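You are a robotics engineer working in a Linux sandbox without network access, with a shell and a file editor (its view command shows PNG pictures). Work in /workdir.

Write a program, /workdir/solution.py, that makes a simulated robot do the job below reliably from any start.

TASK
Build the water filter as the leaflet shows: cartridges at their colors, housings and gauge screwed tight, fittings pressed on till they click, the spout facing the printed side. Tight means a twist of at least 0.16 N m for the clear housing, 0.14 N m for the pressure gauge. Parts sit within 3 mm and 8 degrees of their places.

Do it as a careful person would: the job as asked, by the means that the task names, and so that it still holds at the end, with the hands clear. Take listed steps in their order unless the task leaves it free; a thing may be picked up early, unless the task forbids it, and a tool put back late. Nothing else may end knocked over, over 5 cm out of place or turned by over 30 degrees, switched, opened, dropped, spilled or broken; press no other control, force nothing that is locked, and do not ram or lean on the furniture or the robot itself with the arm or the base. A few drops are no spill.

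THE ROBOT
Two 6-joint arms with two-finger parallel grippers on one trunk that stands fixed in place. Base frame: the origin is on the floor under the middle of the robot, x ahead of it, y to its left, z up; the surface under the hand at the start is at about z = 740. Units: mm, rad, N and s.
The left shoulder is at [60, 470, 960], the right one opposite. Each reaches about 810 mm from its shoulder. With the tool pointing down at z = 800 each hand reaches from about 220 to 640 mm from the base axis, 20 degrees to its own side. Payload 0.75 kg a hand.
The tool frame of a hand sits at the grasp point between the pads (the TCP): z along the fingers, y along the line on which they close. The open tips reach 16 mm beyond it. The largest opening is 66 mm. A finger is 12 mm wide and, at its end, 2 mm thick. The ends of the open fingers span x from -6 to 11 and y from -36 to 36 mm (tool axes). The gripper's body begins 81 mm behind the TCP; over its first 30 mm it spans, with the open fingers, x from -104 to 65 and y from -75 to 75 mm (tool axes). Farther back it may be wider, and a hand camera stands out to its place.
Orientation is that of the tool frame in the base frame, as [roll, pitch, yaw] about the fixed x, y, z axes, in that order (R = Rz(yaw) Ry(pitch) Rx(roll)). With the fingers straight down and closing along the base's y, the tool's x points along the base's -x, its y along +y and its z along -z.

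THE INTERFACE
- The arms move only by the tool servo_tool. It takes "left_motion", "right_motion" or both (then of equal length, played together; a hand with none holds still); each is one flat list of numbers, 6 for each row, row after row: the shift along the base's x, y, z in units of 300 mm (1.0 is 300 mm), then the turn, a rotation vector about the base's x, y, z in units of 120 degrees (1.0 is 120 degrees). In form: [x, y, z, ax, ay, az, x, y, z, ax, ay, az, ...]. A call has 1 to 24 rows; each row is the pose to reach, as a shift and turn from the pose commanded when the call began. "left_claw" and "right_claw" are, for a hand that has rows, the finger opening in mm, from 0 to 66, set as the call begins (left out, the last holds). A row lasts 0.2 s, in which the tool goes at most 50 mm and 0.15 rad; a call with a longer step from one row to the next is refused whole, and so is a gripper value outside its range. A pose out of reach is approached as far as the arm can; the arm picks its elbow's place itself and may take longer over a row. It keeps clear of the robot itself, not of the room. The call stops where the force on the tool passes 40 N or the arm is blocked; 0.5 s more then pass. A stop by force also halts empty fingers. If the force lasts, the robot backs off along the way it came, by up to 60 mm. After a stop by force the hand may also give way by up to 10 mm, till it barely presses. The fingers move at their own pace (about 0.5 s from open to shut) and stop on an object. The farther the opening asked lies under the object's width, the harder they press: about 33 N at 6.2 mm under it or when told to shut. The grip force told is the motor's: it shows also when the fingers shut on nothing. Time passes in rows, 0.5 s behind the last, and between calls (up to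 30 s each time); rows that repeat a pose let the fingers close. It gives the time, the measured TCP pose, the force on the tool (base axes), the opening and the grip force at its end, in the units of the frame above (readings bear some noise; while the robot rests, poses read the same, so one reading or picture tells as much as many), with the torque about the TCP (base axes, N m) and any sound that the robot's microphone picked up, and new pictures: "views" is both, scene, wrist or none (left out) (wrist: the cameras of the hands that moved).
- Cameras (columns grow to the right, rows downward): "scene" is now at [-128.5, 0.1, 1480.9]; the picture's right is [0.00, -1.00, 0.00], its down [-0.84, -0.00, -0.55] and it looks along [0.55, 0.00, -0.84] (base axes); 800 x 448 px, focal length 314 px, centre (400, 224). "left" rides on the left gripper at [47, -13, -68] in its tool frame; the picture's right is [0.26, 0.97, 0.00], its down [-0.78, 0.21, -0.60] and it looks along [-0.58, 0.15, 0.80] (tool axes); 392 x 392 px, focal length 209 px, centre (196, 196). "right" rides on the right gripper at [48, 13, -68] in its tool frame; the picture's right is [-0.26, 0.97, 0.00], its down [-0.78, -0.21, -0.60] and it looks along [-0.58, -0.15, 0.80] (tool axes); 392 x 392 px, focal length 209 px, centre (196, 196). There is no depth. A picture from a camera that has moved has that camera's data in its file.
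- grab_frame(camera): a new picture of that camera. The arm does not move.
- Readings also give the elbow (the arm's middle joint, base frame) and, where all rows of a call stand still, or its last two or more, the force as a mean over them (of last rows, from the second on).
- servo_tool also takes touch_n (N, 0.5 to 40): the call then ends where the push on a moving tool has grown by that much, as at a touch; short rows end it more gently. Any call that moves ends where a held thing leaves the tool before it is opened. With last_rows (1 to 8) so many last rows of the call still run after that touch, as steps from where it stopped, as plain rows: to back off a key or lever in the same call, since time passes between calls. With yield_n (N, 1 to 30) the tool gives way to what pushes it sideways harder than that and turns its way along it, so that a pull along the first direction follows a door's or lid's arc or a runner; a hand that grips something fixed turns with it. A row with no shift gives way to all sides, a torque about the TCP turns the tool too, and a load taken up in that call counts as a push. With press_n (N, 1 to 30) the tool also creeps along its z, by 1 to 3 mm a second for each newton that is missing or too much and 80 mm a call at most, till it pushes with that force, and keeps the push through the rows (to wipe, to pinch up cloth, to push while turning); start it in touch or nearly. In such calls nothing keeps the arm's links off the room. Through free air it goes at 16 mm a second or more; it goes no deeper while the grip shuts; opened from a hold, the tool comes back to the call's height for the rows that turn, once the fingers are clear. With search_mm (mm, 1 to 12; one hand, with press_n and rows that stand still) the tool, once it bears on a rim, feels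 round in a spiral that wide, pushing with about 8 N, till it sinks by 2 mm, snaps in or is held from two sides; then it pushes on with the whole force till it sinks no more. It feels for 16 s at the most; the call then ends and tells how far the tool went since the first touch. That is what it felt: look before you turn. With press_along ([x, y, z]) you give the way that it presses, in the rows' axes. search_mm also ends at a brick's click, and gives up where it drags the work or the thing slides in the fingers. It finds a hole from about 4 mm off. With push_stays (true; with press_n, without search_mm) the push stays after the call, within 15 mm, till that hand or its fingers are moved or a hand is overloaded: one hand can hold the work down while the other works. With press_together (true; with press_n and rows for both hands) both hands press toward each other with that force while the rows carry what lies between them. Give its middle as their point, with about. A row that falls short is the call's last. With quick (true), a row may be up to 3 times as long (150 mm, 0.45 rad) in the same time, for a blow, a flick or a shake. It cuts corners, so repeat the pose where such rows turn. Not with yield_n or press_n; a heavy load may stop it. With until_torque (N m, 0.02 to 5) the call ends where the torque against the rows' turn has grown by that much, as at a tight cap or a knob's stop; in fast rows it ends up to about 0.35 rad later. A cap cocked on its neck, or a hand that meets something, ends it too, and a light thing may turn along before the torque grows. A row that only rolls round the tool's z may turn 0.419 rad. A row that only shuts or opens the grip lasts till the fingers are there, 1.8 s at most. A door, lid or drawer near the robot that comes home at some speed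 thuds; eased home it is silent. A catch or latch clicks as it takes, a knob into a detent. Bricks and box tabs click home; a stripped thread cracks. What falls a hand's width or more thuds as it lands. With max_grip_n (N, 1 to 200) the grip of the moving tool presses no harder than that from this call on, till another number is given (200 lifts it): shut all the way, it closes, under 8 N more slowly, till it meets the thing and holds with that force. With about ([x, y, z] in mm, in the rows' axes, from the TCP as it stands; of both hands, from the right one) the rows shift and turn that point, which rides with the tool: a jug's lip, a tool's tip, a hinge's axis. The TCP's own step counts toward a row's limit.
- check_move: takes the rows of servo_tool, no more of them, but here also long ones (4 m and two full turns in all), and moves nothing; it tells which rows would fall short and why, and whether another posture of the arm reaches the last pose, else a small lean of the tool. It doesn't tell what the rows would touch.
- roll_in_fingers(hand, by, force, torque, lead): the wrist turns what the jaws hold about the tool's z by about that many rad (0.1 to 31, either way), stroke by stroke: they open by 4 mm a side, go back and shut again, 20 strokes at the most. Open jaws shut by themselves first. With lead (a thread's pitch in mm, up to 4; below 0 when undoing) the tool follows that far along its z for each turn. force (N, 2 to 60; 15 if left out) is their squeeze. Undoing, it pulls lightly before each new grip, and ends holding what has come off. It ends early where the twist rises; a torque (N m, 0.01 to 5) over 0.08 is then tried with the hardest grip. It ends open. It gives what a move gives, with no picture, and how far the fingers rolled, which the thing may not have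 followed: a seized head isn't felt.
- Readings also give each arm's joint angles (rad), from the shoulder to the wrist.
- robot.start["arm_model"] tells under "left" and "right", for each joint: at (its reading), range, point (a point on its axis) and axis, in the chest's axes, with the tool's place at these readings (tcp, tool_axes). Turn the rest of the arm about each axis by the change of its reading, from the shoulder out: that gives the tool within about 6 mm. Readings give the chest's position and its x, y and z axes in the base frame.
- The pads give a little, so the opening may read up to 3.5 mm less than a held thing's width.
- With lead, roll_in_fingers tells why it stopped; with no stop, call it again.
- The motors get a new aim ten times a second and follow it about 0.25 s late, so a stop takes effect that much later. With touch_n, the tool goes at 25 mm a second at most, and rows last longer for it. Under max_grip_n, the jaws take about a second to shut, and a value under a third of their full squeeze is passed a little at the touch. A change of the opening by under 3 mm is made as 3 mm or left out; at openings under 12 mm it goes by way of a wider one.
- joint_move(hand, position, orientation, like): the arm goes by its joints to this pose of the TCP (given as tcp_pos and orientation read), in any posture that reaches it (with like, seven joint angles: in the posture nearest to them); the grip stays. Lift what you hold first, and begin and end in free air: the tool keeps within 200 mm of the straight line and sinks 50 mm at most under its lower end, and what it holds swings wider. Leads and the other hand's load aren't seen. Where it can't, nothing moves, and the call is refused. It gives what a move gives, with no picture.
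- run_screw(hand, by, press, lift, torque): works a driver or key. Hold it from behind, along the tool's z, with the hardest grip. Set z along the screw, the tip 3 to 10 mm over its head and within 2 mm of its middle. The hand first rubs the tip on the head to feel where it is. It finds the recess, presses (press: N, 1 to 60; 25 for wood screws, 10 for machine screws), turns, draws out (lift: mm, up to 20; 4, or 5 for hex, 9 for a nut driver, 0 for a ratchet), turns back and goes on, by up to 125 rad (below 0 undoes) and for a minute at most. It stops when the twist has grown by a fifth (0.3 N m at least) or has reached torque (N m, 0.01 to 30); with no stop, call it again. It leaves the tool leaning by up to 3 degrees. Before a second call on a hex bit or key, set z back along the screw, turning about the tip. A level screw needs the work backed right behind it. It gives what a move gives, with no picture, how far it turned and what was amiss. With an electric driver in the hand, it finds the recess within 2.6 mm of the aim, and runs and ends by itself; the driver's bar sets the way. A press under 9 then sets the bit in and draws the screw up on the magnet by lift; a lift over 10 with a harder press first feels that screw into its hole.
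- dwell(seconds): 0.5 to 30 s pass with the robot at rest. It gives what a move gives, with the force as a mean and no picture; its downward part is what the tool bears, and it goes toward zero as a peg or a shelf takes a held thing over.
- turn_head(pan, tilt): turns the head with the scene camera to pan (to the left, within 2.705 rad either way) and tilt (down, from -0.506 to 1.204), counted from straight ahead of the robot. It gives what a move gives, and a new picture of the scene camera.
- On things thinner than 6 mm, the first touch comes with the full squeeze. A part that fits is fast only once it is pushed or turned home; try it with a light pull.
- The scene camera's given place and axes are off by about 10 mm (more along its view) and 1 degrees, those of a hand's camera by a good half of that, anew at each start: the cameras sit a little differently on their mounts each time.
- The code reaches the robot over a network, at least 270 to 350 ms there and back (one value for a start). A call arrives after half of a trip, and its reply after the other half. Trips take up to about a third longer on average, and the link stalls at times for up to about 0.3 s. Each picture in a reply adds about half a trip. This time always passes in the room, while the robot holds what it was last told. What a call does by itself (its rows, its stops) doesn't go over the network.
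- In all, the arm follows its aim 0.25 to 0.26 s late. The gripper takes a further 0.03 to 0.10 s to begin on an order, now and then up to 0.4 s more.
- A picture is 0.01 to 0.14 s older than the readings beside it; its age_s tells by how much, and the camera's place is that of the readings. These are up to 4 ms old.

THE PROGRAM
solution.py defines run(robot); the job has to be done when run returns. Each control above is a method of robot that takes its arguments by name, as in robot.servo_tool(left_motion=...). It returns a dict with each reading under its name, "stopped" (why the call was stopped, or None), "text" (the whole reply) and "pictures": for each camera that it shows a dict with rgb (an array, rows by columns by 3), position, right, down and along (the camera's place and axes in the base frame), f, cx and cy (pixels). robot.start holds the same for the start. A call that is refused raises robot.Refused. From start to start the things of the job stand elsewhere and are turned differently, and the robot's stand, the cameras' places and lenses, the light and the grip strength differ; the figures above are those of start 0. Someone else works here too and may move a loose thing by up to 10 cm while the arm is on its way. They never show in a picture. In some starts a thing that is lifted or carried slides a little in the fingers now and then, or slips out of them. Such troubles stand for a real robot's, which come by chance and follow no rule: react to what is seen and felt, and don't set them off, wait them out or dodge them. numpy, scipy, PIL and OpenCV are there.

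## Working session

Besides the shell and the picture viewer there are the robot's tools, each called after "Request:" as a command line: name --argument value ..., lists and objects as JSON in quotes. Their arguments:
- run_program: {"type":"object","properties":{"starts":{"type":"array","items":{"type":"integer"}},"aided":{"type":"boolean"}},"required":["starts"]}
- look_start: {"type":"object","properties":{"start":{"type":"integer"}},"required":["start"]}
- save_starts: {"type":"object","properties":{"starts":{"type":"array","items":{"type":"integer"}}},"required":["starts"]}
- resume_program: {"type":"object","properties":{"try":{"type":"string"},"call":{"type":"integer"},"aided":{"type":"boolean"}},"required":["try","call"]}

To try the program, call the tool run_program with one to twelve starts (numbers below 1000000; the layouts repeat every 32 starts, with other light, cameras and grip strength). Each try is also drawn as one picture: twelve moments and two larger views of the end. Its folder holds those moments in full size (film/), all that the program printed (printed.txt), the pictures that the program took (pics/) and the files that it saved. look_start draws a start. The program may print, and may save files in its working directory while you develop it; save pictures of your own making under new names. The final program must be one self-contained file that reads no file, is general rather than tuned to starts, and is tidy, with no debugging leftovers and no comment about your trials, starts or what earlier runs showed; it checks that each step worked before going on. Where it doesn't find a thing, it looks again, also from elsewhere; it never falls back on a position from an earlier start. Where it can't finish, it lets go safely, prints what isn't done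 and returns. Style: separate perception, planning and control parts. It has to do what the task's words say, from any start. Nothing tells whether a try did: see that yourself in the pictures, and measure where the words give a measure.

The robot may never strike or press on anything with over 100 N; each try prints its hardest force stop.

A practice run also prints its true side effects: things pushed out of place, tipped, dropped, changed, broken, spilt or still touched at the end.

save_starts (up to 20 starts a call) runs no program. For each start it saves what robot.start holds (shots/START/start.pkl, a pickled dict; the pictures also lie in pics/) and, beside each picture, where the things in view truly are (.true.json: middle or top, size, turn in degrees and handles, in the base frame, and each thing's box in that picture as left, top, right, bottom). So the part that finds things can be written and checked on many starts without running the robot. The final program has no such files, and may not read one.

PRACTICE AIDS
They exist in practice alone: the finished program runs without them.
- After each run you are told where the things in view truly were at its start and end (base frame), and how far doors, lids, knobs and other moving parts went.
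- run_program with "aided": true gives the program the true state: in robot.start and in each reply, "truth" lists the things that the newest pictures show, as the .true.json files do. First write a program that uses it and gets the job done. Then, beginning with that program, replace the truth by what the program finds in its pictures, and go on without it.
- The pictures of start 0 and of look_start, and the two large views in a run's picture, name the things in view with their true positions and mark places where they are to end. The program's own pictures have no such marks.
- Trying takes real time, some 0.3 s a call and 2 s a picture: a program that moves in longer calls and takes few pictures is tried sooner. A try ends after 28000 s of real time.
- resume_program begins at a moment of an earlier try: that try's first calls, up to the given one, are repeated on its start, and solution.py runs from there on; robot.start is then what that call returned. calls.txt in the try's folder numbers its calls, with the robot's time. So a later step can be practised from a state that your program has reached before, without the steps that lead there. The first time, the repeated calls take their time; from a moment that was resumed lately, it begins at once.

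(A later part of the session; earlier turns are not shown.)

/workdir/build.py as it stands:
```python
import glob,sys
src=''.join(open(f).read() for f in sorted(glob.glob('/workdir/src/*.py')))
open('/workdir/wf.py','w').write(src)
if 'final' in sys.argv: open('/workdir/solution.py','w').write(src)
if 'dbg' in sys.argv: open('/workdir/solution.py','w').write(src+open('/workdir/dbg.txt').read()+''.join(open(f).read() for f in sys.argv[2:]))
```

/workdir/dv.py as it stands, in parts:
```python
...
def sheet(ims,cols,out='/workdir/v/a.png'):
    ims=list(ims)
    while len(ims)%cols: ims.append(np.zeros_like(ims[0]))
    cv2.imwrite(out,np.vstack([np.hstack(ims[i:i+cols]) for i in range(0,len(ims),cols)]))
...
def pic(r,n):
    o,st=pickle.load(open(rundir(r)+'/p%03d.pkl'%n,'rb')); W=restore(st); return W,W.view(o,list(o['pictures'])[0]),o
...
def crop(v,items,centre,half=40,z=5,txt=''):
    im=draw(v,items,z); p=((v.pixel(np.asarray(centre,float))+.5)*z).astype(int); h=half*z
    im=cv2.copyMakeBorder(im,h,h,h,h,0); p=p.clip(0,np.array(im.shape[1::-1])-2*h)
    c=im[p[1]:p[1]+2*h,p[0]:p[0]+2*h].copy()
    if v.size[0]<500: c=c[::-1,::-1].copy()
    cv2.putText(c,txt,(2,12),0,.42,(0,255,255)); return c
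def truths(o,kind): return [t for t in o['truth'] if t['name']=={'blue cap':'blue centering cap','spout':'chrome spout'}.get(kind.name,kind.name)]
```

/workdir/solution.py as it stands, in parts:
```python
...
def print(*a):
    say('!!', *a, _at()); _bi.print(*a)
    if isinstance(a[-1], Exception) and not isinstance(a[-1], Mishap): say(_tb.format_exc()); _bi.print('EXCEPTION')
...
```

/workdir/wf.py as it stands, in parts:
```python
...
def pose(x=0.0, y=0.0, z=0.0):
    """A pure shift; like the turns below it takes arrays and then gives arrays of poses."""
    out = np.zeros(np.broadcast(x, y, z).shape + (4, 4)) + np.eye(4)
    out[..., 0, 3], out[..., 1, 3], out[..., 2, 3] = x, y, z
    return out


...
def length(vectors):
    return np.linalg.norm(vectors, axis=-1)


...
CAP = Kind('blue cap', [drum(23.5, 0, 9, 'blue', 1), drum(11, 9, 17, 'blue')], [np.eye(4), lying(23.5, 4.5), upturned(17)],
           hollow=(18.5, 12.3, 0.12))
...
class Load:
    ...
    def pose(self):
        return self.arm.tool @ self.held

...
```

```bash
cd /workdir; cat src/24_world.py
```

```text
UNCONFIRMED = 25.0
WORK_AREA = (500, 50), 700
SLIPS = [(pivot, sag, 0) for sag in (0, 6) for pivot in (0, 6, -6, 14, -14, 24, -24, 36, -36)]
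ROLLS = [(0, 0, roll) for roll in (12, -12, 24, -24)]


class World:
    """What is known of the table and the things on it."""

    def __init__(self, start):
        self.calibration = Calibration(start)
        self.table = Thing(TABLE)
        self.leaflet = Thing(LEAFLET)
        self.base = Thing(BASE)
        self.parts = [Thing(kind) for kind in PARTS]
        self.refuted = []
        self.tumbled = False
        self.wood = {}

    def loose(self, kind=None):
        return [thing for thing in self.parts if thing.mount is None and thing.pose is not None and kind in (None, thing.kind)]

    def missing(self, kind=None):
        return [thing for thing in self.parts if thing.pose is None and kind in (None, thing.kind)]

    def doubtful(self):
        return [thing for thing in self.loose() if thing.doubt >= UNCONFIRMED]

    def pieces(self, without=()):
        things = [self.base, self.leaflet, *self.parts]
        return [piece for thing in things if thing.pose is not None and thing not in without for piece in thing.pieces]

    def lies_on_table(self, points, margin):
        return (np.abs(carry(inverse(self.table.pose), points)[..., :2]) < TABLE.vertices.max(0)[:2] - margin).all(-1)

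    def view(self, reading, camera):
        """The picture of a reading, with the camera's true pose and the table's colour in it."""
        picture, screens = reading['pictures'][camera], [(PLATFORM, np.eye(4))]
        if camera in HANDS:
            q = joint_reading(reading, camera)
            screens += [(solid, self.calibration.tool(camera, q)) for solid in finger_solids(reading[camera + '_gripper_width'])]
            view = View(picture, lambda: self.calibration.camera(camera, q), screens)
        else:
            view = View(picture, lambda: self.calibration.scene_camera(picture), screens)
        view.ignore(view.mask(screens, 2))
        top = self.table.pieces if self.table.pose is not None else [(box((350, 700), (-450, 450), (-1, 0), 'wood'), on_table(0, 0))]
        bare = view.mask(top) & ~view.mask(screens + self.pieces(), 4)
        if bare.sum() > 15000 or camera not in self.wood:
            self.wood[camera] = np.median(view.colours[bare if bare.any() else view.cover > 0], 0)
        view.wood = self.wood[camera]
        return view

    # ---- furniture, base and calibration

    def find_furniture(self, view):
        """Finds the leaflet and the table in an overview."""
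        flat = spread((40, 40, 0.1), (0.01, 0.01, 5))
        found = view.search(LEAFLET, (730, 50), 300, yaws=np.arange(-40, 41, 4) * DEG)
        self.leaflet.pose = view.fit(LEAFLET.solids, found[0][2], flat).pose
        self.table.pose = view.fit(TABLE.solids, self.search_table(view), flat, self.leaflet.pieces + view.screens,
                                   reaches=(12, 8, 5, 3)).pose

    @staticmethod
    def search_table(view):
        """The table stands square to the robot. Its sides and its far edge are long steps in colour, with wood between."""
        xs, ys, (depth, width, _) = np.arange(300, 1121, 10), np.arange(-1000, 1001, 10), TABLE.vertices.max(0)
        grid = np.stack(np.broadcast_arrays(xs[:, None], ys, TABLE_Z), -1)
        colours, span = view.sample(view.colours, grid) * EDGE_WEIGHTS, round(width / 5)
        sides = np.r_[0, np.median(length(colours[xs < 850, 2:] - colours[xs < 850, :-2]), 0), 0]
        wood = np.cumsum(view.sample(view.likeness('wood'), grid)[xs < 850].mean(0)) / span
        k = np.argmax(np.minimum(sides[span:], sides[:-span]) + 2 * (wood[span:] - wood[:-span]))
        ends = np.median(length(colours[4:, k:k + span] - colours[:-4, k:k + span]), 1)
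        return on_table(xs[2 + np.argmax(ends * (xs[2:-2] > 820))] - depth, ys[k] + width)

    def move_base(self, shift, turn, spot=None):
        """The base may have moved by about that much (mm, degrees), maybe to a known spot."""
        self.calibration.loosen_base(shift, turn, spot)
        self.base.pose = self.calibration.base
        for thing in self.parts:
            if thing.mount is not None:
                thing.pose = self.base.pose @ thing.mount

    def observe_base(self, view, least_share, **options):
        fit = self.calibration.observe(view, BASE.solids, lambda: inverse(view.locate()) @ self.calibration.base,
                                       spread(0.3, 0.1), least_share, others=self.pieces([self.base]) + view.screens, **options)
        self.move_base(0, 0)
        return fit is not None

    def search_base(self, view, centre, radius, yaws=None):
        """The spot at which the base, with what is built on it, fits the picture best."""
        mounted = [solid.moved(thing.mount) for thing in self.parts if thing.mount is not None for solid in thing.kind.solids]
        built = Kind(BASE.name, BASE.solids + mounted, round=False)
        spots = [spot @ turn for _, _, spot in view.search(built, centre, radius, yaws=yaws)[:4]
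                 for turn in [np.eye(4)] + [rot_z(np.pi)] * (yaws is None)]
        fits = [view.fit(built.solids, spot, spread((10, 10, 3), (1, 1, 4)), view.screens) for spot in spots]
        best = max(fits, key=lambda fit: fit.share, default=None)
        return None if best is None else on_table(*best.pose[:2, 3], heading(best.pose))

    def find_base(self, view):
        """Measures the base where it is believed to be; failing that, searches the picture for it."""
        if self.base.pose is not None:
            self.move_base(1, 0.4)
            if self.observe_base(view, 0.7, tries=3):
                return True
        before = self.calibration.state.copy(), self.calibration.covariance.copy()
        spot = self.search_base(view, (450, 50) if self.base.pose is None else self.base.pose[:2, 3], 200)
        if spot is None:
            return False
        self.move_base(10, 4, spot)
        if self.observe_base(view, 0.6, tries=3):
            return True
        self.calibration.state, self.calibration.covariance = before
        self.move_base(0, 0)
        return False

    def calibrate(self, overview, readings):
        """Learns the errors of arms and cameras from an overview and each hand's pictures; tells how many were of use."""
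        calibration, used = self.calibration, {}
        for rough in (True, False):
            calibration.forget()
            self.observe_base(self.view(overview, 'scene'), 0.6)
            for hand, series in readings.items():
                view = self.view(series[0], hand)
                view.image = np.mean([self.view(reading, hand).image for reading in series], 0)
                calibration.observe(view, finger_solids(series[0][hand + '_gripper_width']),
                                    lambda: inverse(calibration.mount(hand)), spread(0.1, 0.15), 0.6,
                                    reaches=(20, 14, 10, 6, 4, 2.5), tries=12, enough=0.95)
            for hand, series in readings.items():
                used[hand] = 0
                for reading in series:
                    view = self.view(reading, hand)
                    found = view.search(BASE, self.base.pose[:2, 3], 50,
                                        yaws=heading(self.base.pose) + np.array([-5, 0, 5]) * DEG) if rough else []
                    used[hand] += self.observe_base(view, 0.78, start=found[0][2] if found else None, tries=8,
                                                    reaches=(14, 10, 6, 4, 2.5) if rough else (5, 3, 2))
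        return used

    # ---- parts

    def may_lie(self, kind, point):
        """Whether such a part may be at this point: on the table, within reach, not under the leaflet, not disproved."""
        x, y, _ = carry(inverse(self.leaflet.pose), point)
        return (self.lies_on_table(point, 5) and (x < 15 or abs(y) > 222)
                and min(length(point[:2] - shoulder[:2, 3]) for shoulder in SHOULDER.values()) < 790
                and not any(kind is other and length(point[:2] - xy) < 25 for other, xy in self.refuted))

    def discover(self, view, centre, radius):
        """Looks for the parts whose places are not known, among the pixels that nothing else explains."""
        cover = view.cover.copy()
        view.ignore(view.mask(self.pieces(), 1))
        for least in (0.62, 0.45, 0.33):
            for kind in dict.fromkeys(thing.kind for thing in self.missing()):
                for thing in self.missing(kind):
                    found = view.search(kind, centre, radius, None, self.tumbled, lambda point: self.may_lie(kind, point))
                    if not found or found[0][0] < least:
                        break
                    _, thing.rest, spot = found[0]
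                    thing.pose, thing.doubt = spot @ kind.rests[thing.rest], UNCONFIRMED
                    view.ignore(view.mask(thing.pieces, 1))
        view.restore(cover)

    def disprove(self, thing):
        """The part is not where it was believed to be."""
        if thing.doubt >= UNCONFIRMED:
            self.refuted.append((thing.kind, thing.spot[:2, 3]))
        thing.pose = None

    def exposure(self, view, thing):
        """The share of the thing that the view should show."""
        points = carry(thing.pose, thing.kind.vertices[::7] * 0.9 + 0.1 * thing.kind.vertices.mean(0))
        pieces = [(solid, view.local(T)) for solid, T in thing.pieces + view.screens + self.pieces([thing])]
        pixels = view.pixel(points)
        return np.mean(view.contains(pixels, 3) & (view.first_hits(pieces, pixels) < len(thing.pieces)))

    def review(self, view):
        """Checks in an overview that the loose parts are still in their places, and looks for those that are not."""
        gone = [thing for thing in self.loose() if thing.rest is not None and self.exposure(view, thing) > 0.8
                and view.slide(thing.kind, thing.rest, thing.spot, 4)[0] < thing.kind.least_score(thing.rest)
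                and self.fit_resting(view, thing, thing.rest, thing.spot).share < thing.kind.least_share + 0.2]
        for thing in gone:
            thing.pose = None
        self.discover(view, *WORK_AREA)

    def inspect(self, view, reach=380):
        """Measures the loose parts that a hand's camera sees well and that are not known as exactly yet."""
        for thing in self.loose():
            distance = length(view.camera[:3, 3] - thing.pose[:3, 3])
            if distance < min(reach, 120 * thing.doubt) and self.exposure(view, thing) > 0.8:
                self.refine(view, thing, thing.doubt)

    def right_end(self, view, thing, T):
        """1 if the end that faces the camera looks as it should with the part at T, -1 if like the other one, else 0."""
        kind, sight = thing.kind, carry(inverse(T), view.camera[:3, 3])
        if not (self.tumbled and kind.hollow) or abs(sight[2]) < 0.4 * length(sight):
            return 0
        angles, z = np.linspace(0, 2 * np.pi, 16, endpoint=False), kind.solids[0].vertices[:, 2].max() * (sight[2] > 0)
        points = carry(T, [(r * np.cos(a), r * np.sin(a), z) for r in kind.hollow[:2] for a in angles])
        pixels = view.pixel(points)
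        pieces = [(solid, view.local(place)) for solid, place in [(kind.solids[0], T)] + self.pieces([thing]) + view.screens]
        seen = (view.contains(pixels) & (view.first_hits(pieces, pixels) == 0)).reshape(2, -1).all(0)
        if seen.sum() < 6:
            return 0
        first, second = view.sample(view.colours, points)[:, 0].reshape(2, -1)
        return 1 if (np.mean((second - first)[seen]) > kind.hollow[2]) == (sight[2] < 0) else -1

    def fit(self, views, thing, solids, expected, covariance, **options):
        others = self.pieces([thing])
        return fit_outline([(view, others + view.screens) for view in views], solids, expected, covariance, **options)

    def fit_resting(self, view, thing, rest, spot):
        """The spot of a thing that rests on the table, by its outline."""
        resting = thing.kind.rests[rest]
        turns = len(thing.kind.yaws(resting)) > 1
        return self.fit([view], thing, [solid.moved(resting) for solid in thing.kind.look(rest)], spot,
                        spread((5, 5, 0.3), (0.3, 0.3, 12 if turns else 0.01)), tries=2)

    @staticmethod
    def convinces(thing, score, rest, fit):
        """The poorer the colours and the shorter the outline, the plainer it has to be; less will do where nothing moved."""
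        kind, unmoved = thing.kind, (np.abs(between(thing.spot, fit.pose)) < np.repeat((2.5, 5 * DEG), 3)).all()
        least = kind.least_share + np.clip(kind.least_score(rest) - score, -0.12, 0.12) + 0.02 * max(0, 20 - fit.points)
        return fit.points >= 12 and fit.share >= max(0.36, least - 0.15 * (unmoved and thing.doubt < UNCONFIRMED))

    def refine(self, view, thing, radius):
        """Finds the thing near where it is believed to be and measures it; a lying housing is tried both ways round."""
        if thing.rest is None:
            return self.measure(view, thing, spread(1.5, 3))
        kind, cover = thing.kind, view.cover.copy()
        view.ignore(view.mask([(solid, T) for solid, T in self.pieces([thing])
                               if length(carry(T, solid.vertices.mean(0))[:2] - thing.spot[:2, 3]) > 10], 1))
        score, spot = view.slide(kind, thing.rest, thing.spot, 4)
        found = [(score, thing.rest, spot)]
        if radius >= UNCONFIRMED:
            found = view.search(kind, thing.spot[:2, 3], radius, tumbled=self.tumbled)[:6]
        found = [item for item in found if item[0] > max(kind.least_score(item[1]), found[0][0] - 0.12)]
        found += [(score - 0.1, rest, spot @ rot_z(np.pi)) for score, rest, spot in found[:2] if kind is HOUSING and rest == 1]
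        view.restore(cover)
        fits = [(score, rest, self.fit_resting(view, thing, rest, spot))
                for score, rest, spot in found + [(score, thing.rest, thing.spot)]]
        fits = [(score + fit.share - 0.05 * (rest != thing.rest), rest, fit.pose) for score, rest, fit in fits
                if self.convinces(thing, score, rest, fit)]
        if not fits:
            return False
        _, rest, spot = max(fits, key=lambda item: item[0])
        if self.right_end(view, thing, spot @ kind.rests[rest]) < 0:
            rest, spot = (2, 1, 0)[rest], spot @ rot_z(np.pi)
            spot = self.fit_resting(view, thing, rest, spot).pose
        thing.pose, thing.rest = on_table(*spot[:2, 3], heading(spot)) @ kind.rests[rest], rest
        thing.doubt = length(view.camera[:3, 3] - spot[:3, 3]) / 150
        return True

    def askew(self, views, thing, point, seeds=()):
        """The best fit of a part that lies anyhow near a point or near one of the seed poses."""
        kind, dice = thing.kind, np.random.default_rng(0)
        solids, centred = kind.look(not seeds), pose(*-kind.middle)
        for view in views:
            view.discount(self.pieces([thing]))
        turns = [rot_z(yaw) @ rest for rest in kind.rests for yaw in kind.yaws(rest)[::1 + (kind.height > 50)]]
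        turns = [frame(turn[:3, :3], point) for turn in turns] + [pose(*point) @ twist(np.r_[0, 0, 0, turn])
                                                                  for turn in dice.normal(0, 1.3, (40, 3))]
        guesses = [match_in_space(views, solids, turn @ centred, kind.middle, 70) for turn in turns]
        for blur in (18, 12, 7):
            guesses = sorted(guesses, key=lambda item: -item[0])[:8]
            guesses += [match_in_space(views, solids, T @ pose(*kind.middle) @ twist(np.r_[0, 0, 0, turn]) @ centred, kind.middle, 12)
                        for _, T in guesses for turn in dice.normal(0, blur * DEG, (5, 3))]
        for view in views:
            view.restore(view.cover)
        doubt = covariance_at(centred, spread(4, (12, 12, 0.01 if kind.round else 12)))
        fits = [self.fit(views, thing, solids, T, doubt)
                for T in [T for _, T in sorted(guesses, key=lambda item: -item[0])[:10]] + list(seeds)]
        fits = [fit for fit in fits if carry(fit.pose, kind.vertices)[:, 2].min() > TABLE_Z - 3]
        return max(fits, key=lambda fit: fit.share * min(1, fit.points / 40), default=Fit(None, None, 0.0, 0))

    def identify(self, views, thing, point, seeds=()):
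        """Finds a tumbled part near a point: resting on the table if that explains all views, or else askew."""
        kind, resting = thing.kind, 0.0
        if thing.pose is not None and thing.rest is not None and self.refine(views[0], thing, UNCONFIRMED):
            resting = self.fit(views, thing, kind.look(thing.rest), thing.pose, spread(0.7, 0.7)).share
        if resting < kind.least_share + 0.25:
            fit = self.askew(views, thing, point, seeds)
            if fit.points >= 30 and fit.share > max(resting, kind.least_share) + 0.1:
                if resting == 0 or length(carry(fit.pose, kind.middle) - carry(thing.pose, kind.middle)) > 9:
                    wrong = sum(self.right_end(view, thing, fit.pose) for view in views) < 0
                    if wrong:
                        fit = self.fit(views, thing, kind.solids, kind.flipped(fit.pose), spread((2, 2, 6), (4, 4, 0.01)), tries=6)
                    thing.pose, thing.rest, thing.doubt = fit.pose, None, 3.0
                return True
        return resting >= kind.least_share - 0.1

    def measure(self, view, thing, covariance, turns=(0,)):
        """Measures a part by its outline, trying it at these turns; False if it is not about where expected."""
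        fit = max((self.fit([view], thing, thing.kind.solids, thing.pose @ rot_z(turn), covariance, tries=4) for turn in turns),
                  key=lambda fit: fit.points * (1 - 0.45 / max(fit.share, 0.01)))
        if fit.share < thing.kind.least_share or fit.points < 12:
            return False
        thing.pose = fit.pose
        if thing.mount is not None:
            thing.mount = inverse(self.base.pose) @ fit.pose
        return True

    def seat(self, place):
        """Takes the part to be on its seat."""
        place.part.pose, place.part.mount = self.base.pose @ place.seat, place.seat

    def centre_of(self, view, place):
        """The middle of a part that stands upright, with some play, on its post."""
        if view is not None:
            self.seat(place)
            self.measure(view, place.part, spread((0.6, 0.6, 0.3), (0.1, 0.1, 0.01)))
        return carry(place.part.pose, place.kind.middle)

    def sits(self, view, place):
        """Whether the view shows the part on its seat. A spout that is not pressed on yet may face any way."""
        thing, play = place.part, bool(place.fixing) and not place.fixed
        swivels = play and thing.kind is SPOUT
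        self.seat(place)
        if not self.measure(view, thing, spread((0.6, 0.6, 2), (2, 2, 0.01 if thing.kind.round else 8)),
                            np.arange(0, 360, 15 if swivels else 360) * DEG):
            return False
        error = between(place.seat, thing.mount @ rot_z(place.turn_left * swivels))
        low, high = (PLATE_TOP - place.lodge - 4, 5) if play else (-2.5, 2.5)
        return length(error[:2]) < 2.5 and low < error[2] < high and length(error[3:]) < 7.5 * DEG

    def caught(self, views, place):
        """Looks for a part that hangs too high or askew on its place, or lies beside it."""
        seeds = [self.base.pose @ place.mount(z) @ twist(np.r_[0, 0, 0, tilt, 0] * DEG)
                 for z in np.arange(place.entry + 2, place.lodge, -8) for tilt in ((0, 0), (14, 0), (-14, 0), (0, 14), (0, -14))]
        return self.identify(views, place.part, carry(self.base.pose @ place.seat, place.kind.middle), seeds)

    def measure_held(self, view, thing, pads):
        """The pose of a part in the fingers; that it slid or turned is believed only if that fits clearly better."""
        held, solids = inverse(pads) @ thing.pose, thing.kind.solids
        best = self.fit([view], thing, solids, thing.pose, covariance_at(held, spread((0.8, 0.3, 0.8), (0.5, 0.7, 1))))
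        to_beat, points = best.share + 0.1, 0.9 * best.points
        for pivot, sag, roll in SLIPS + ROLLS * (thing.kind is ELBOW):
            if to_beat > 0.97:
                break
            fit = self.fit([view], thing, solids, raised(pads, -sag) @ rot_y(pivot * DEG) @ held @ rot_z(roll * DEG),
                           covariance_at(held, spread((2, 0.3, 2.5), (0.7, 4, 2))), reaches=(12, 8, 5, 3, 2.5))
            if fit.share > to_beat and fit.points > points:
                best, to_beat, points = fit, fit.share + 0.02, 0.9 * fit.points
        return best if best.share >= thing.kind.least_share and best.points >= 12 else None
```

```bash
cd /workdir; cat > t200.py <<'EOF'
from dv import *
ims=[]
for n in (35,37,38,78,79,82,83,84):
    W,v,o=pic('049_start215',n)
    caps=[t for t in W.parts if t.kind is CAP and t.pose is not None]
    c=min(caps,key=lambda t: length(t.pose[:2,3]-(437,545)))
    ims.append(crop(v,[],(437,550,750),half=45,z=4,txt=str(n)))
    print(n,[(t['middle'] if 'middle' in t else t.get('top')) for t in truths(o,CAP)])
sheet(ims,4)
EOF
python3 t200.py
```

```text
35 [None, None, None]
37 []
38 []
78 []
79 []
82 []
83 []
84 []
```

View /workdir/v/a.png

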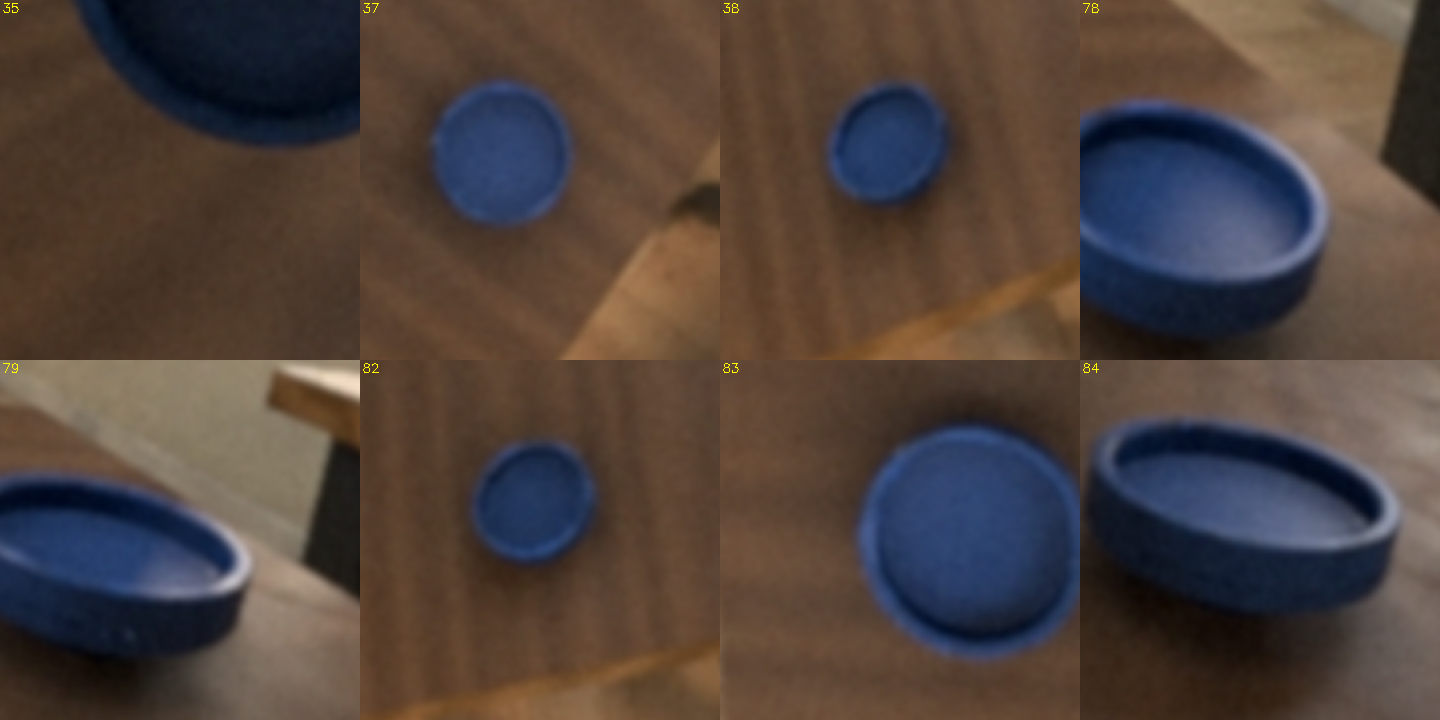

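```bash
cd /workdir; cat src/12_parts.py
```

```text
def ring_solids(outer, inner, bottom, top, material, bevel=0.0):
    levels = {(bottom, bevel), (bottom + bevel, 0), (top - bevel, 0), (top, bevel)}
    return [Solid(np.array([(r * np.cos(a), r * np.sin(a), z) for z, inset in sorted(levels)
                            for r, angles in ((outer - inset, arc), (inner + inset, arc[[0, -1]])) for a in angles]), material)
            for arc in (np.arange(12)[:, None] + np.linspace(0, 1, 4)) * 30 * DEG]


HUB_TOP = 28.0


def spout_solids(hub, hub_ends, tube, material):
    arch = [(24.2 * (1 - np.cos(a)), 104.7 + 24.2 * np.sin(a)) for a in np.linspace(0, np.pi, 9)]
    line = [(0, hub_ends[1])] + arch + [(48.4, 94.5)]
    return [drum(hub, *hub_ends, material, 1)] + [rod(tube, a, b, material) for a, b in zip(line, line[1:])]


def lying(height, middle, pitch=0.0, roll=0.0):
    """A part on its side, its axis along x; the point at `middle` on its axis is `height` over the origin."""
    return pose(z=height) @ rot_y(np.pi / 2 + pitch) @ rot_z(np.pi / 2 + roll) @ pose(z=-middle)


def upturned(height):
    return pose(z=height) @ rot_x(np.pi)


@dataclass(eq=False)
class Kind:
    """A sort of thing. Its frame has z up and its origin under its axis, as it sits in the filter.

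    `rests` are its poses on the table, upright first; beyond the `usual` number it is in them only after a tumble.
    `hollow` tells ends apart that have one outline: two radii, and how much darker the first is at least at the open end.
    """
    name: str
    solids: list
    rests: list = field(default_factory=lambda: [np.eye(4)])
    usual: int = 1
    round: bool = True
    least_share: float = 0.55
    gleam: list = None
    hollow: tuple = None
    reversible: bool = False

    def look(self, rest):
        """The solids that show in a picture: of a mirror lying on the table only what reflects the room."""
        return self.gleam if self.gleam and rest else self.solids

    def least_score(self, rest):
        """How well the colours match at the least where the thing really is; a standing mirror looks like the table."""
        return 0.1 if self.gleam and not rest else 0.27

    @cached_property
    def vertices(self):
        return np.vstack([solid.vertices for solid in self.solids])

    @cached_property
    def skin(self):
        return surface_points(self.solids, 10)

    @cached_property
    def height(self):
        return self.vertices[:, 2].max()

    @cached_property
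    def radius(self):
        return length(self.vertices[:, :2]).max()

    @cached_property
    def middle(self):
        return np.array([0, 0, self.height / 2])

    def flipped(self, T):
        """The pose T turned end over end."""
        return T @ upturned(self.height)

    def alike(self, T, count=24):
        """All poses that put this sort of thing into the same space as T does."""
        return T[..., None, :, :] @ rot_z(np.linspace(0, 2 * np.pi, count if self.round else 1, endpoint=False))

    @cached_property
    def turns(self):
        """All turns that make no difference to it."""
        return np.concatenate([self.alike(T) for T in [np.eye(4)] + [self.flipped(np.eye(4))] * self.reversible])

    def yaws(self, rest):
        """The turns on the table that look different."""
        if self.round and abs(rest[2, 2]) > 0.99:
            return np.zeros(1)
        extent = length(carry(rest, self.vertices)[:, :2]).max()
        return np.linspace(0, 2 * np.pi, 4 * int(2 + extent / 9), endpoint=False)


def cartridge(colour):
    return Kind(colour + ' cartridge', [drum(19.8, 0, 90, colour, 1), drum(7, 90, 90.05, 'mask', sharp=False)],
                [np.eye(4), lying(19.8, 45)], reversible=True)


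BASE = Kind('filter base', base_solids(), round=False)
SEAL = Kind('rubber seal', ring_solids(15, 6.5, 0, 9, 'black', 1.2), [np.eye(4), lying(15, 4.5)], reversible=True)
CAP = Kind('blue cap', [drum(23.5, 0, 9, 'blue', 1), drum(11, 9, 17, 'blue')], [np.eye(4), lying(23.5, 4.5), upturned(17)],
           hollow=(18.5, 12.3, 0.12))
CARTRIDGES = [cartridge(colour) for colour in ('white', 'black', 'orange')]
RED_CAP = Kind('red port cap', [drum(10, 0, 19, 'red', 1.5)], [np.eye(4), lying(10, 9.5), upturned(19)], hollow=(2.5, 7, 0.22))
KNOB = Kind('green flow knob', [drum(15.8, 0, 22, 'green', 1.5)], [np.eye(4), lying(15.8, 11), upturned(22)],
            hollow=(2.5, 8, 0.22))
GAUGE = Kind('pressure gauge', [drum(9.7, 0, 18.5, 'brass'), drum(20, 18.5, 32.4, 'black', 1), drum(18, 32.4, 32.5, 'white'),
                                drum(4.8, -0.05, 0, 'black')],
             [np.eye(4), lying(20, 20), lying(17, 18.5, -32 * DEG), upturned(32.5)])
ELBOW = Kind('inlet elbow', [drum(10.6, 0, 29.7, 'grey', 1), rod(7, (0, 20.7), (23.8, 20.7), 'grey', 1.1),
                             rod(5.5, (23.8, 20.7), (27.7, 20.7), 'blue')],
             [np.eye(4), lying(10.6, 15, roll=-9 * DEG), lying(10.6, 15, roll=189 * DEG), upturned(29.7)], usual=3, round=False)
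HOUSING = Kind('clear housing', ring_solids(28.8, 26.4, 0, 17.8, 'white')
               + [drum(28, 17.8, 108, 'clear'), drum(28.8, 108, 130.8, 'white', 1.5)],
               [np.eye(4), lying(28.8, 65.4), upturned(130.8)], usual=2)
SPOUT = Kind('spout', spout_solids(17, (0, HUB_TOP), 4.15, 'mirror'),
             [np.eye(4), lying(13.1, 62, 6.3 * DEG, -3 * DEG), lying(13.1, 62, 6.3 * DEG, 183 * DEG)],
             usual=3, round=False, least_share=0.4, gleam=spout_solids(16, (2, 25), 3.5, 'gleam'))
LEAFLET = Kind('leaflet', [box((0, 3), (-210, 210), zs, material, material != 'mask').moved(rot_y(28 * DEG))
                           for zs, material in (((0, 110), 'white'), ((110, 302), 'mask'))]
               + [box((8, 195), (-210, 210), (0, 3), 'mask', False)], round=False)
TABLE = Kind('table', [box((-360, 360), (-650, 650), (-1, 0), 'wood')], round=False)
PLATFORM = box((-300, 183), (-700, 700), (765, 833), 'mask', False)
PARTS = [CARTRIDGES[2], CARTRIDGES[0], *[HOUSING] * 3, CARTRIDGES[1], *[CAP] * 3, GAUGE, KNOB, RED_CAP, SPOUT, ELBOW,
         *[SEAL] * 3]


@dataclass(eq=False)
class Thing:
    """One real thing and where it is believed to be.

    `rest` tells how it rests on the table (None if it is caught askew); `mount` is its pose on the base once it sits there.
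    """
    kind: Kind
    pose: np.ndarray = None
    rest: int = 0
    doubt: float = 0.0
    mount: np.ndarray = None

    @property
    def spot(self):
        """Its place on the table: the frame that its rest pose is given in."""
        return on_table(*self.pose[:2, 3]) if self.rest is None else self.pose @ inverse(self.kind.rests[self.rest])

    @property
    def pieces(self):
        return [(solid, self.pose) for solid in self.kind.solids]


@dataclass(eq=False)
class Place:
    """Where a part belongs on the base, and how it is fixed there.

    The heights are those of its lower end: where it meets the base, where it is let go, where it lodges by itself.
    """
    kind: Kind
    xy: tuple
    entry: float
    release: float
    lodge: float
    fixing: str = ''
    yaw: float = 0.0
    part: Thing = None
    fixed: bool = False
    seen: bool = False

    @property
    def done(self):
        return self.seen and (self.fixed or not self.fixing)

    @property
    def seat(self):
        return self.mount(PLATE_TOP if self.fixed else self.lodge)

    @property
    def turn_left(self):
        """By how much the part still has to be turned to face the right way."""
        return between(self.part.mount, self.seat)[5]

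    def mount(self, z):
        return pose(*self.xy, z) @ rot_z(self.yaw)

    def __str__(self):
        return self.kind.name + (f' of stage {POSTS.index(self.xy) + 1}' if self.xy in POSTS else '')


def leaflet_steps():
    """The places in the order of the leaflet."""
    return ([Place(ELBOW, PORTS[0], PORT_TOP, 27, 27, 'press', np.pi),
             Place(RED_CAP, PORTS[2], PORT_TOP, 27, 27, 'press'),
             Place(KNOB, PORTS[3], PORT_TOP, 27, 27, 'press'),
             Place(GAUGE, PORTS[1], PORT_TOP, 32, 31, 'screw')]
            + [Place(SEAL, post, POST_TOP - 2, 56, BOSS_TOP) for post in POSTS]
            + [Place(kind, post, POST_TOP, 51, 49) for post, kind in zip(POSTS, CARTRIDGES)]
            + [Place(CAP, post, 139, 135, 133.5) for post in POSTS]
            + [Place(HOUSING, post, 143, 37, 35.5, 'screw') for post in POSTS]
            + [Place(SPOUT, PORTS[4], PORT_TOP, 29, 27, 'press', -np.pi / 2)])
```

```bash
cd /workdir; python3 - <<'EOF'
from dv import *
for n in (34,35,36,37,38,39,77,78,79,80,83):
    W,v,o=pic('049_start215',n)
    print(n,list(o['pictures']),[(t['name'],{k:t[k] for k in t if k not in('name','box')}) for t in o['truth'] if 'centering' in t['name']])
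EOF
```

```text
34 ['left'] [('blue centering cap', {'centre': [508.0, 198.0, 748.0], 'size': [47.0, 47.0, 17.0], 'yaw': 117.0, 'tilt': 0, 'foot_top_z': [740.0, 757.0]}), ('blue centering cap', {'centre': [425.0, 122.0, 748.0], 'size': [47.0, 47.0, 17.0], 'yaw': 115.0, 'tilt': 0, 'foot_top_z': [740.0, 757.0]}), ('blue centering cap', {'centre': [378.0, 356.0, 748.0], 'size': [47.0, 47.0, 17.0], 'yaw': 43.0, 'tilt': 180, 'foot_top_z': [740.0, 757.0]})]
35 ['left'] [('blue centering cap', {'centre': [508.0, 198.0, 748.0], 'size': [47.0, 47.0, 17.0], 'yaw': 117.0, 'tilt': 0, 'foot_top_z': [740.0, 757.0]}), ('blue centering cap', {'centre': [425.0, 122.0, 748.0], 'size': [47.0, 47.0, 17.0], 'yaw': 115.0, 'tilt': 0, 'foot_top_z': [740.0, 757.0]}), ('blue centering cap', {'centre': [430.0, 549.0, 787.0], 'size': [47.0, 47.0, 17.0], 'yaw': 2.0, 'tilt': 92, 'foot_top_z': [759.0, 815.0]})]
36 ['scene'] []
37 ['left'] []
38 ['left'] []
39 ['scene'] []
77 ['scene'] []
78 ['left'] []
79 ['left'] []
80 ['scene'] []
83 ['left'] []
```

```bash
cd /workdir; python3 build.py final; python3 lint.py | grep -v 'unused local' | head; wc solution.py; cp solution.py final_050.py; diff final_048.py final_050.py
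```

```text
attrs? {'from_euler', 'equations', 'as_matrix', 'as_euler', 'from_matrix', 'Refused', 'simplices', 'as_rotvec'}
long []
  2650  15809 134632 solution.py
2340a2341,2342
>         if thing.kind is CAP and rest == 1:
>             self.tip_over(arm, thing)
2341a2344,2351
> 
>     @staticmethod
>     def tip_over(arm, cap):
>         """A cap does not stay on its rim. Held lightly, it is tilted over its edge so far that it will settle upright."""
>         open_side = -cap.pose[:3, 2]
>         arm.grip(3)
>         arm.line(pose(*17 * open_side) @ raised(arm.tool, -4), 3)
>         cap.pose, cap.rest, cap.doubt = on_table(*(cap.pose[:3, 3] + CAP.radius * open_side)[:2]), 0, UNCONFIRMED
```

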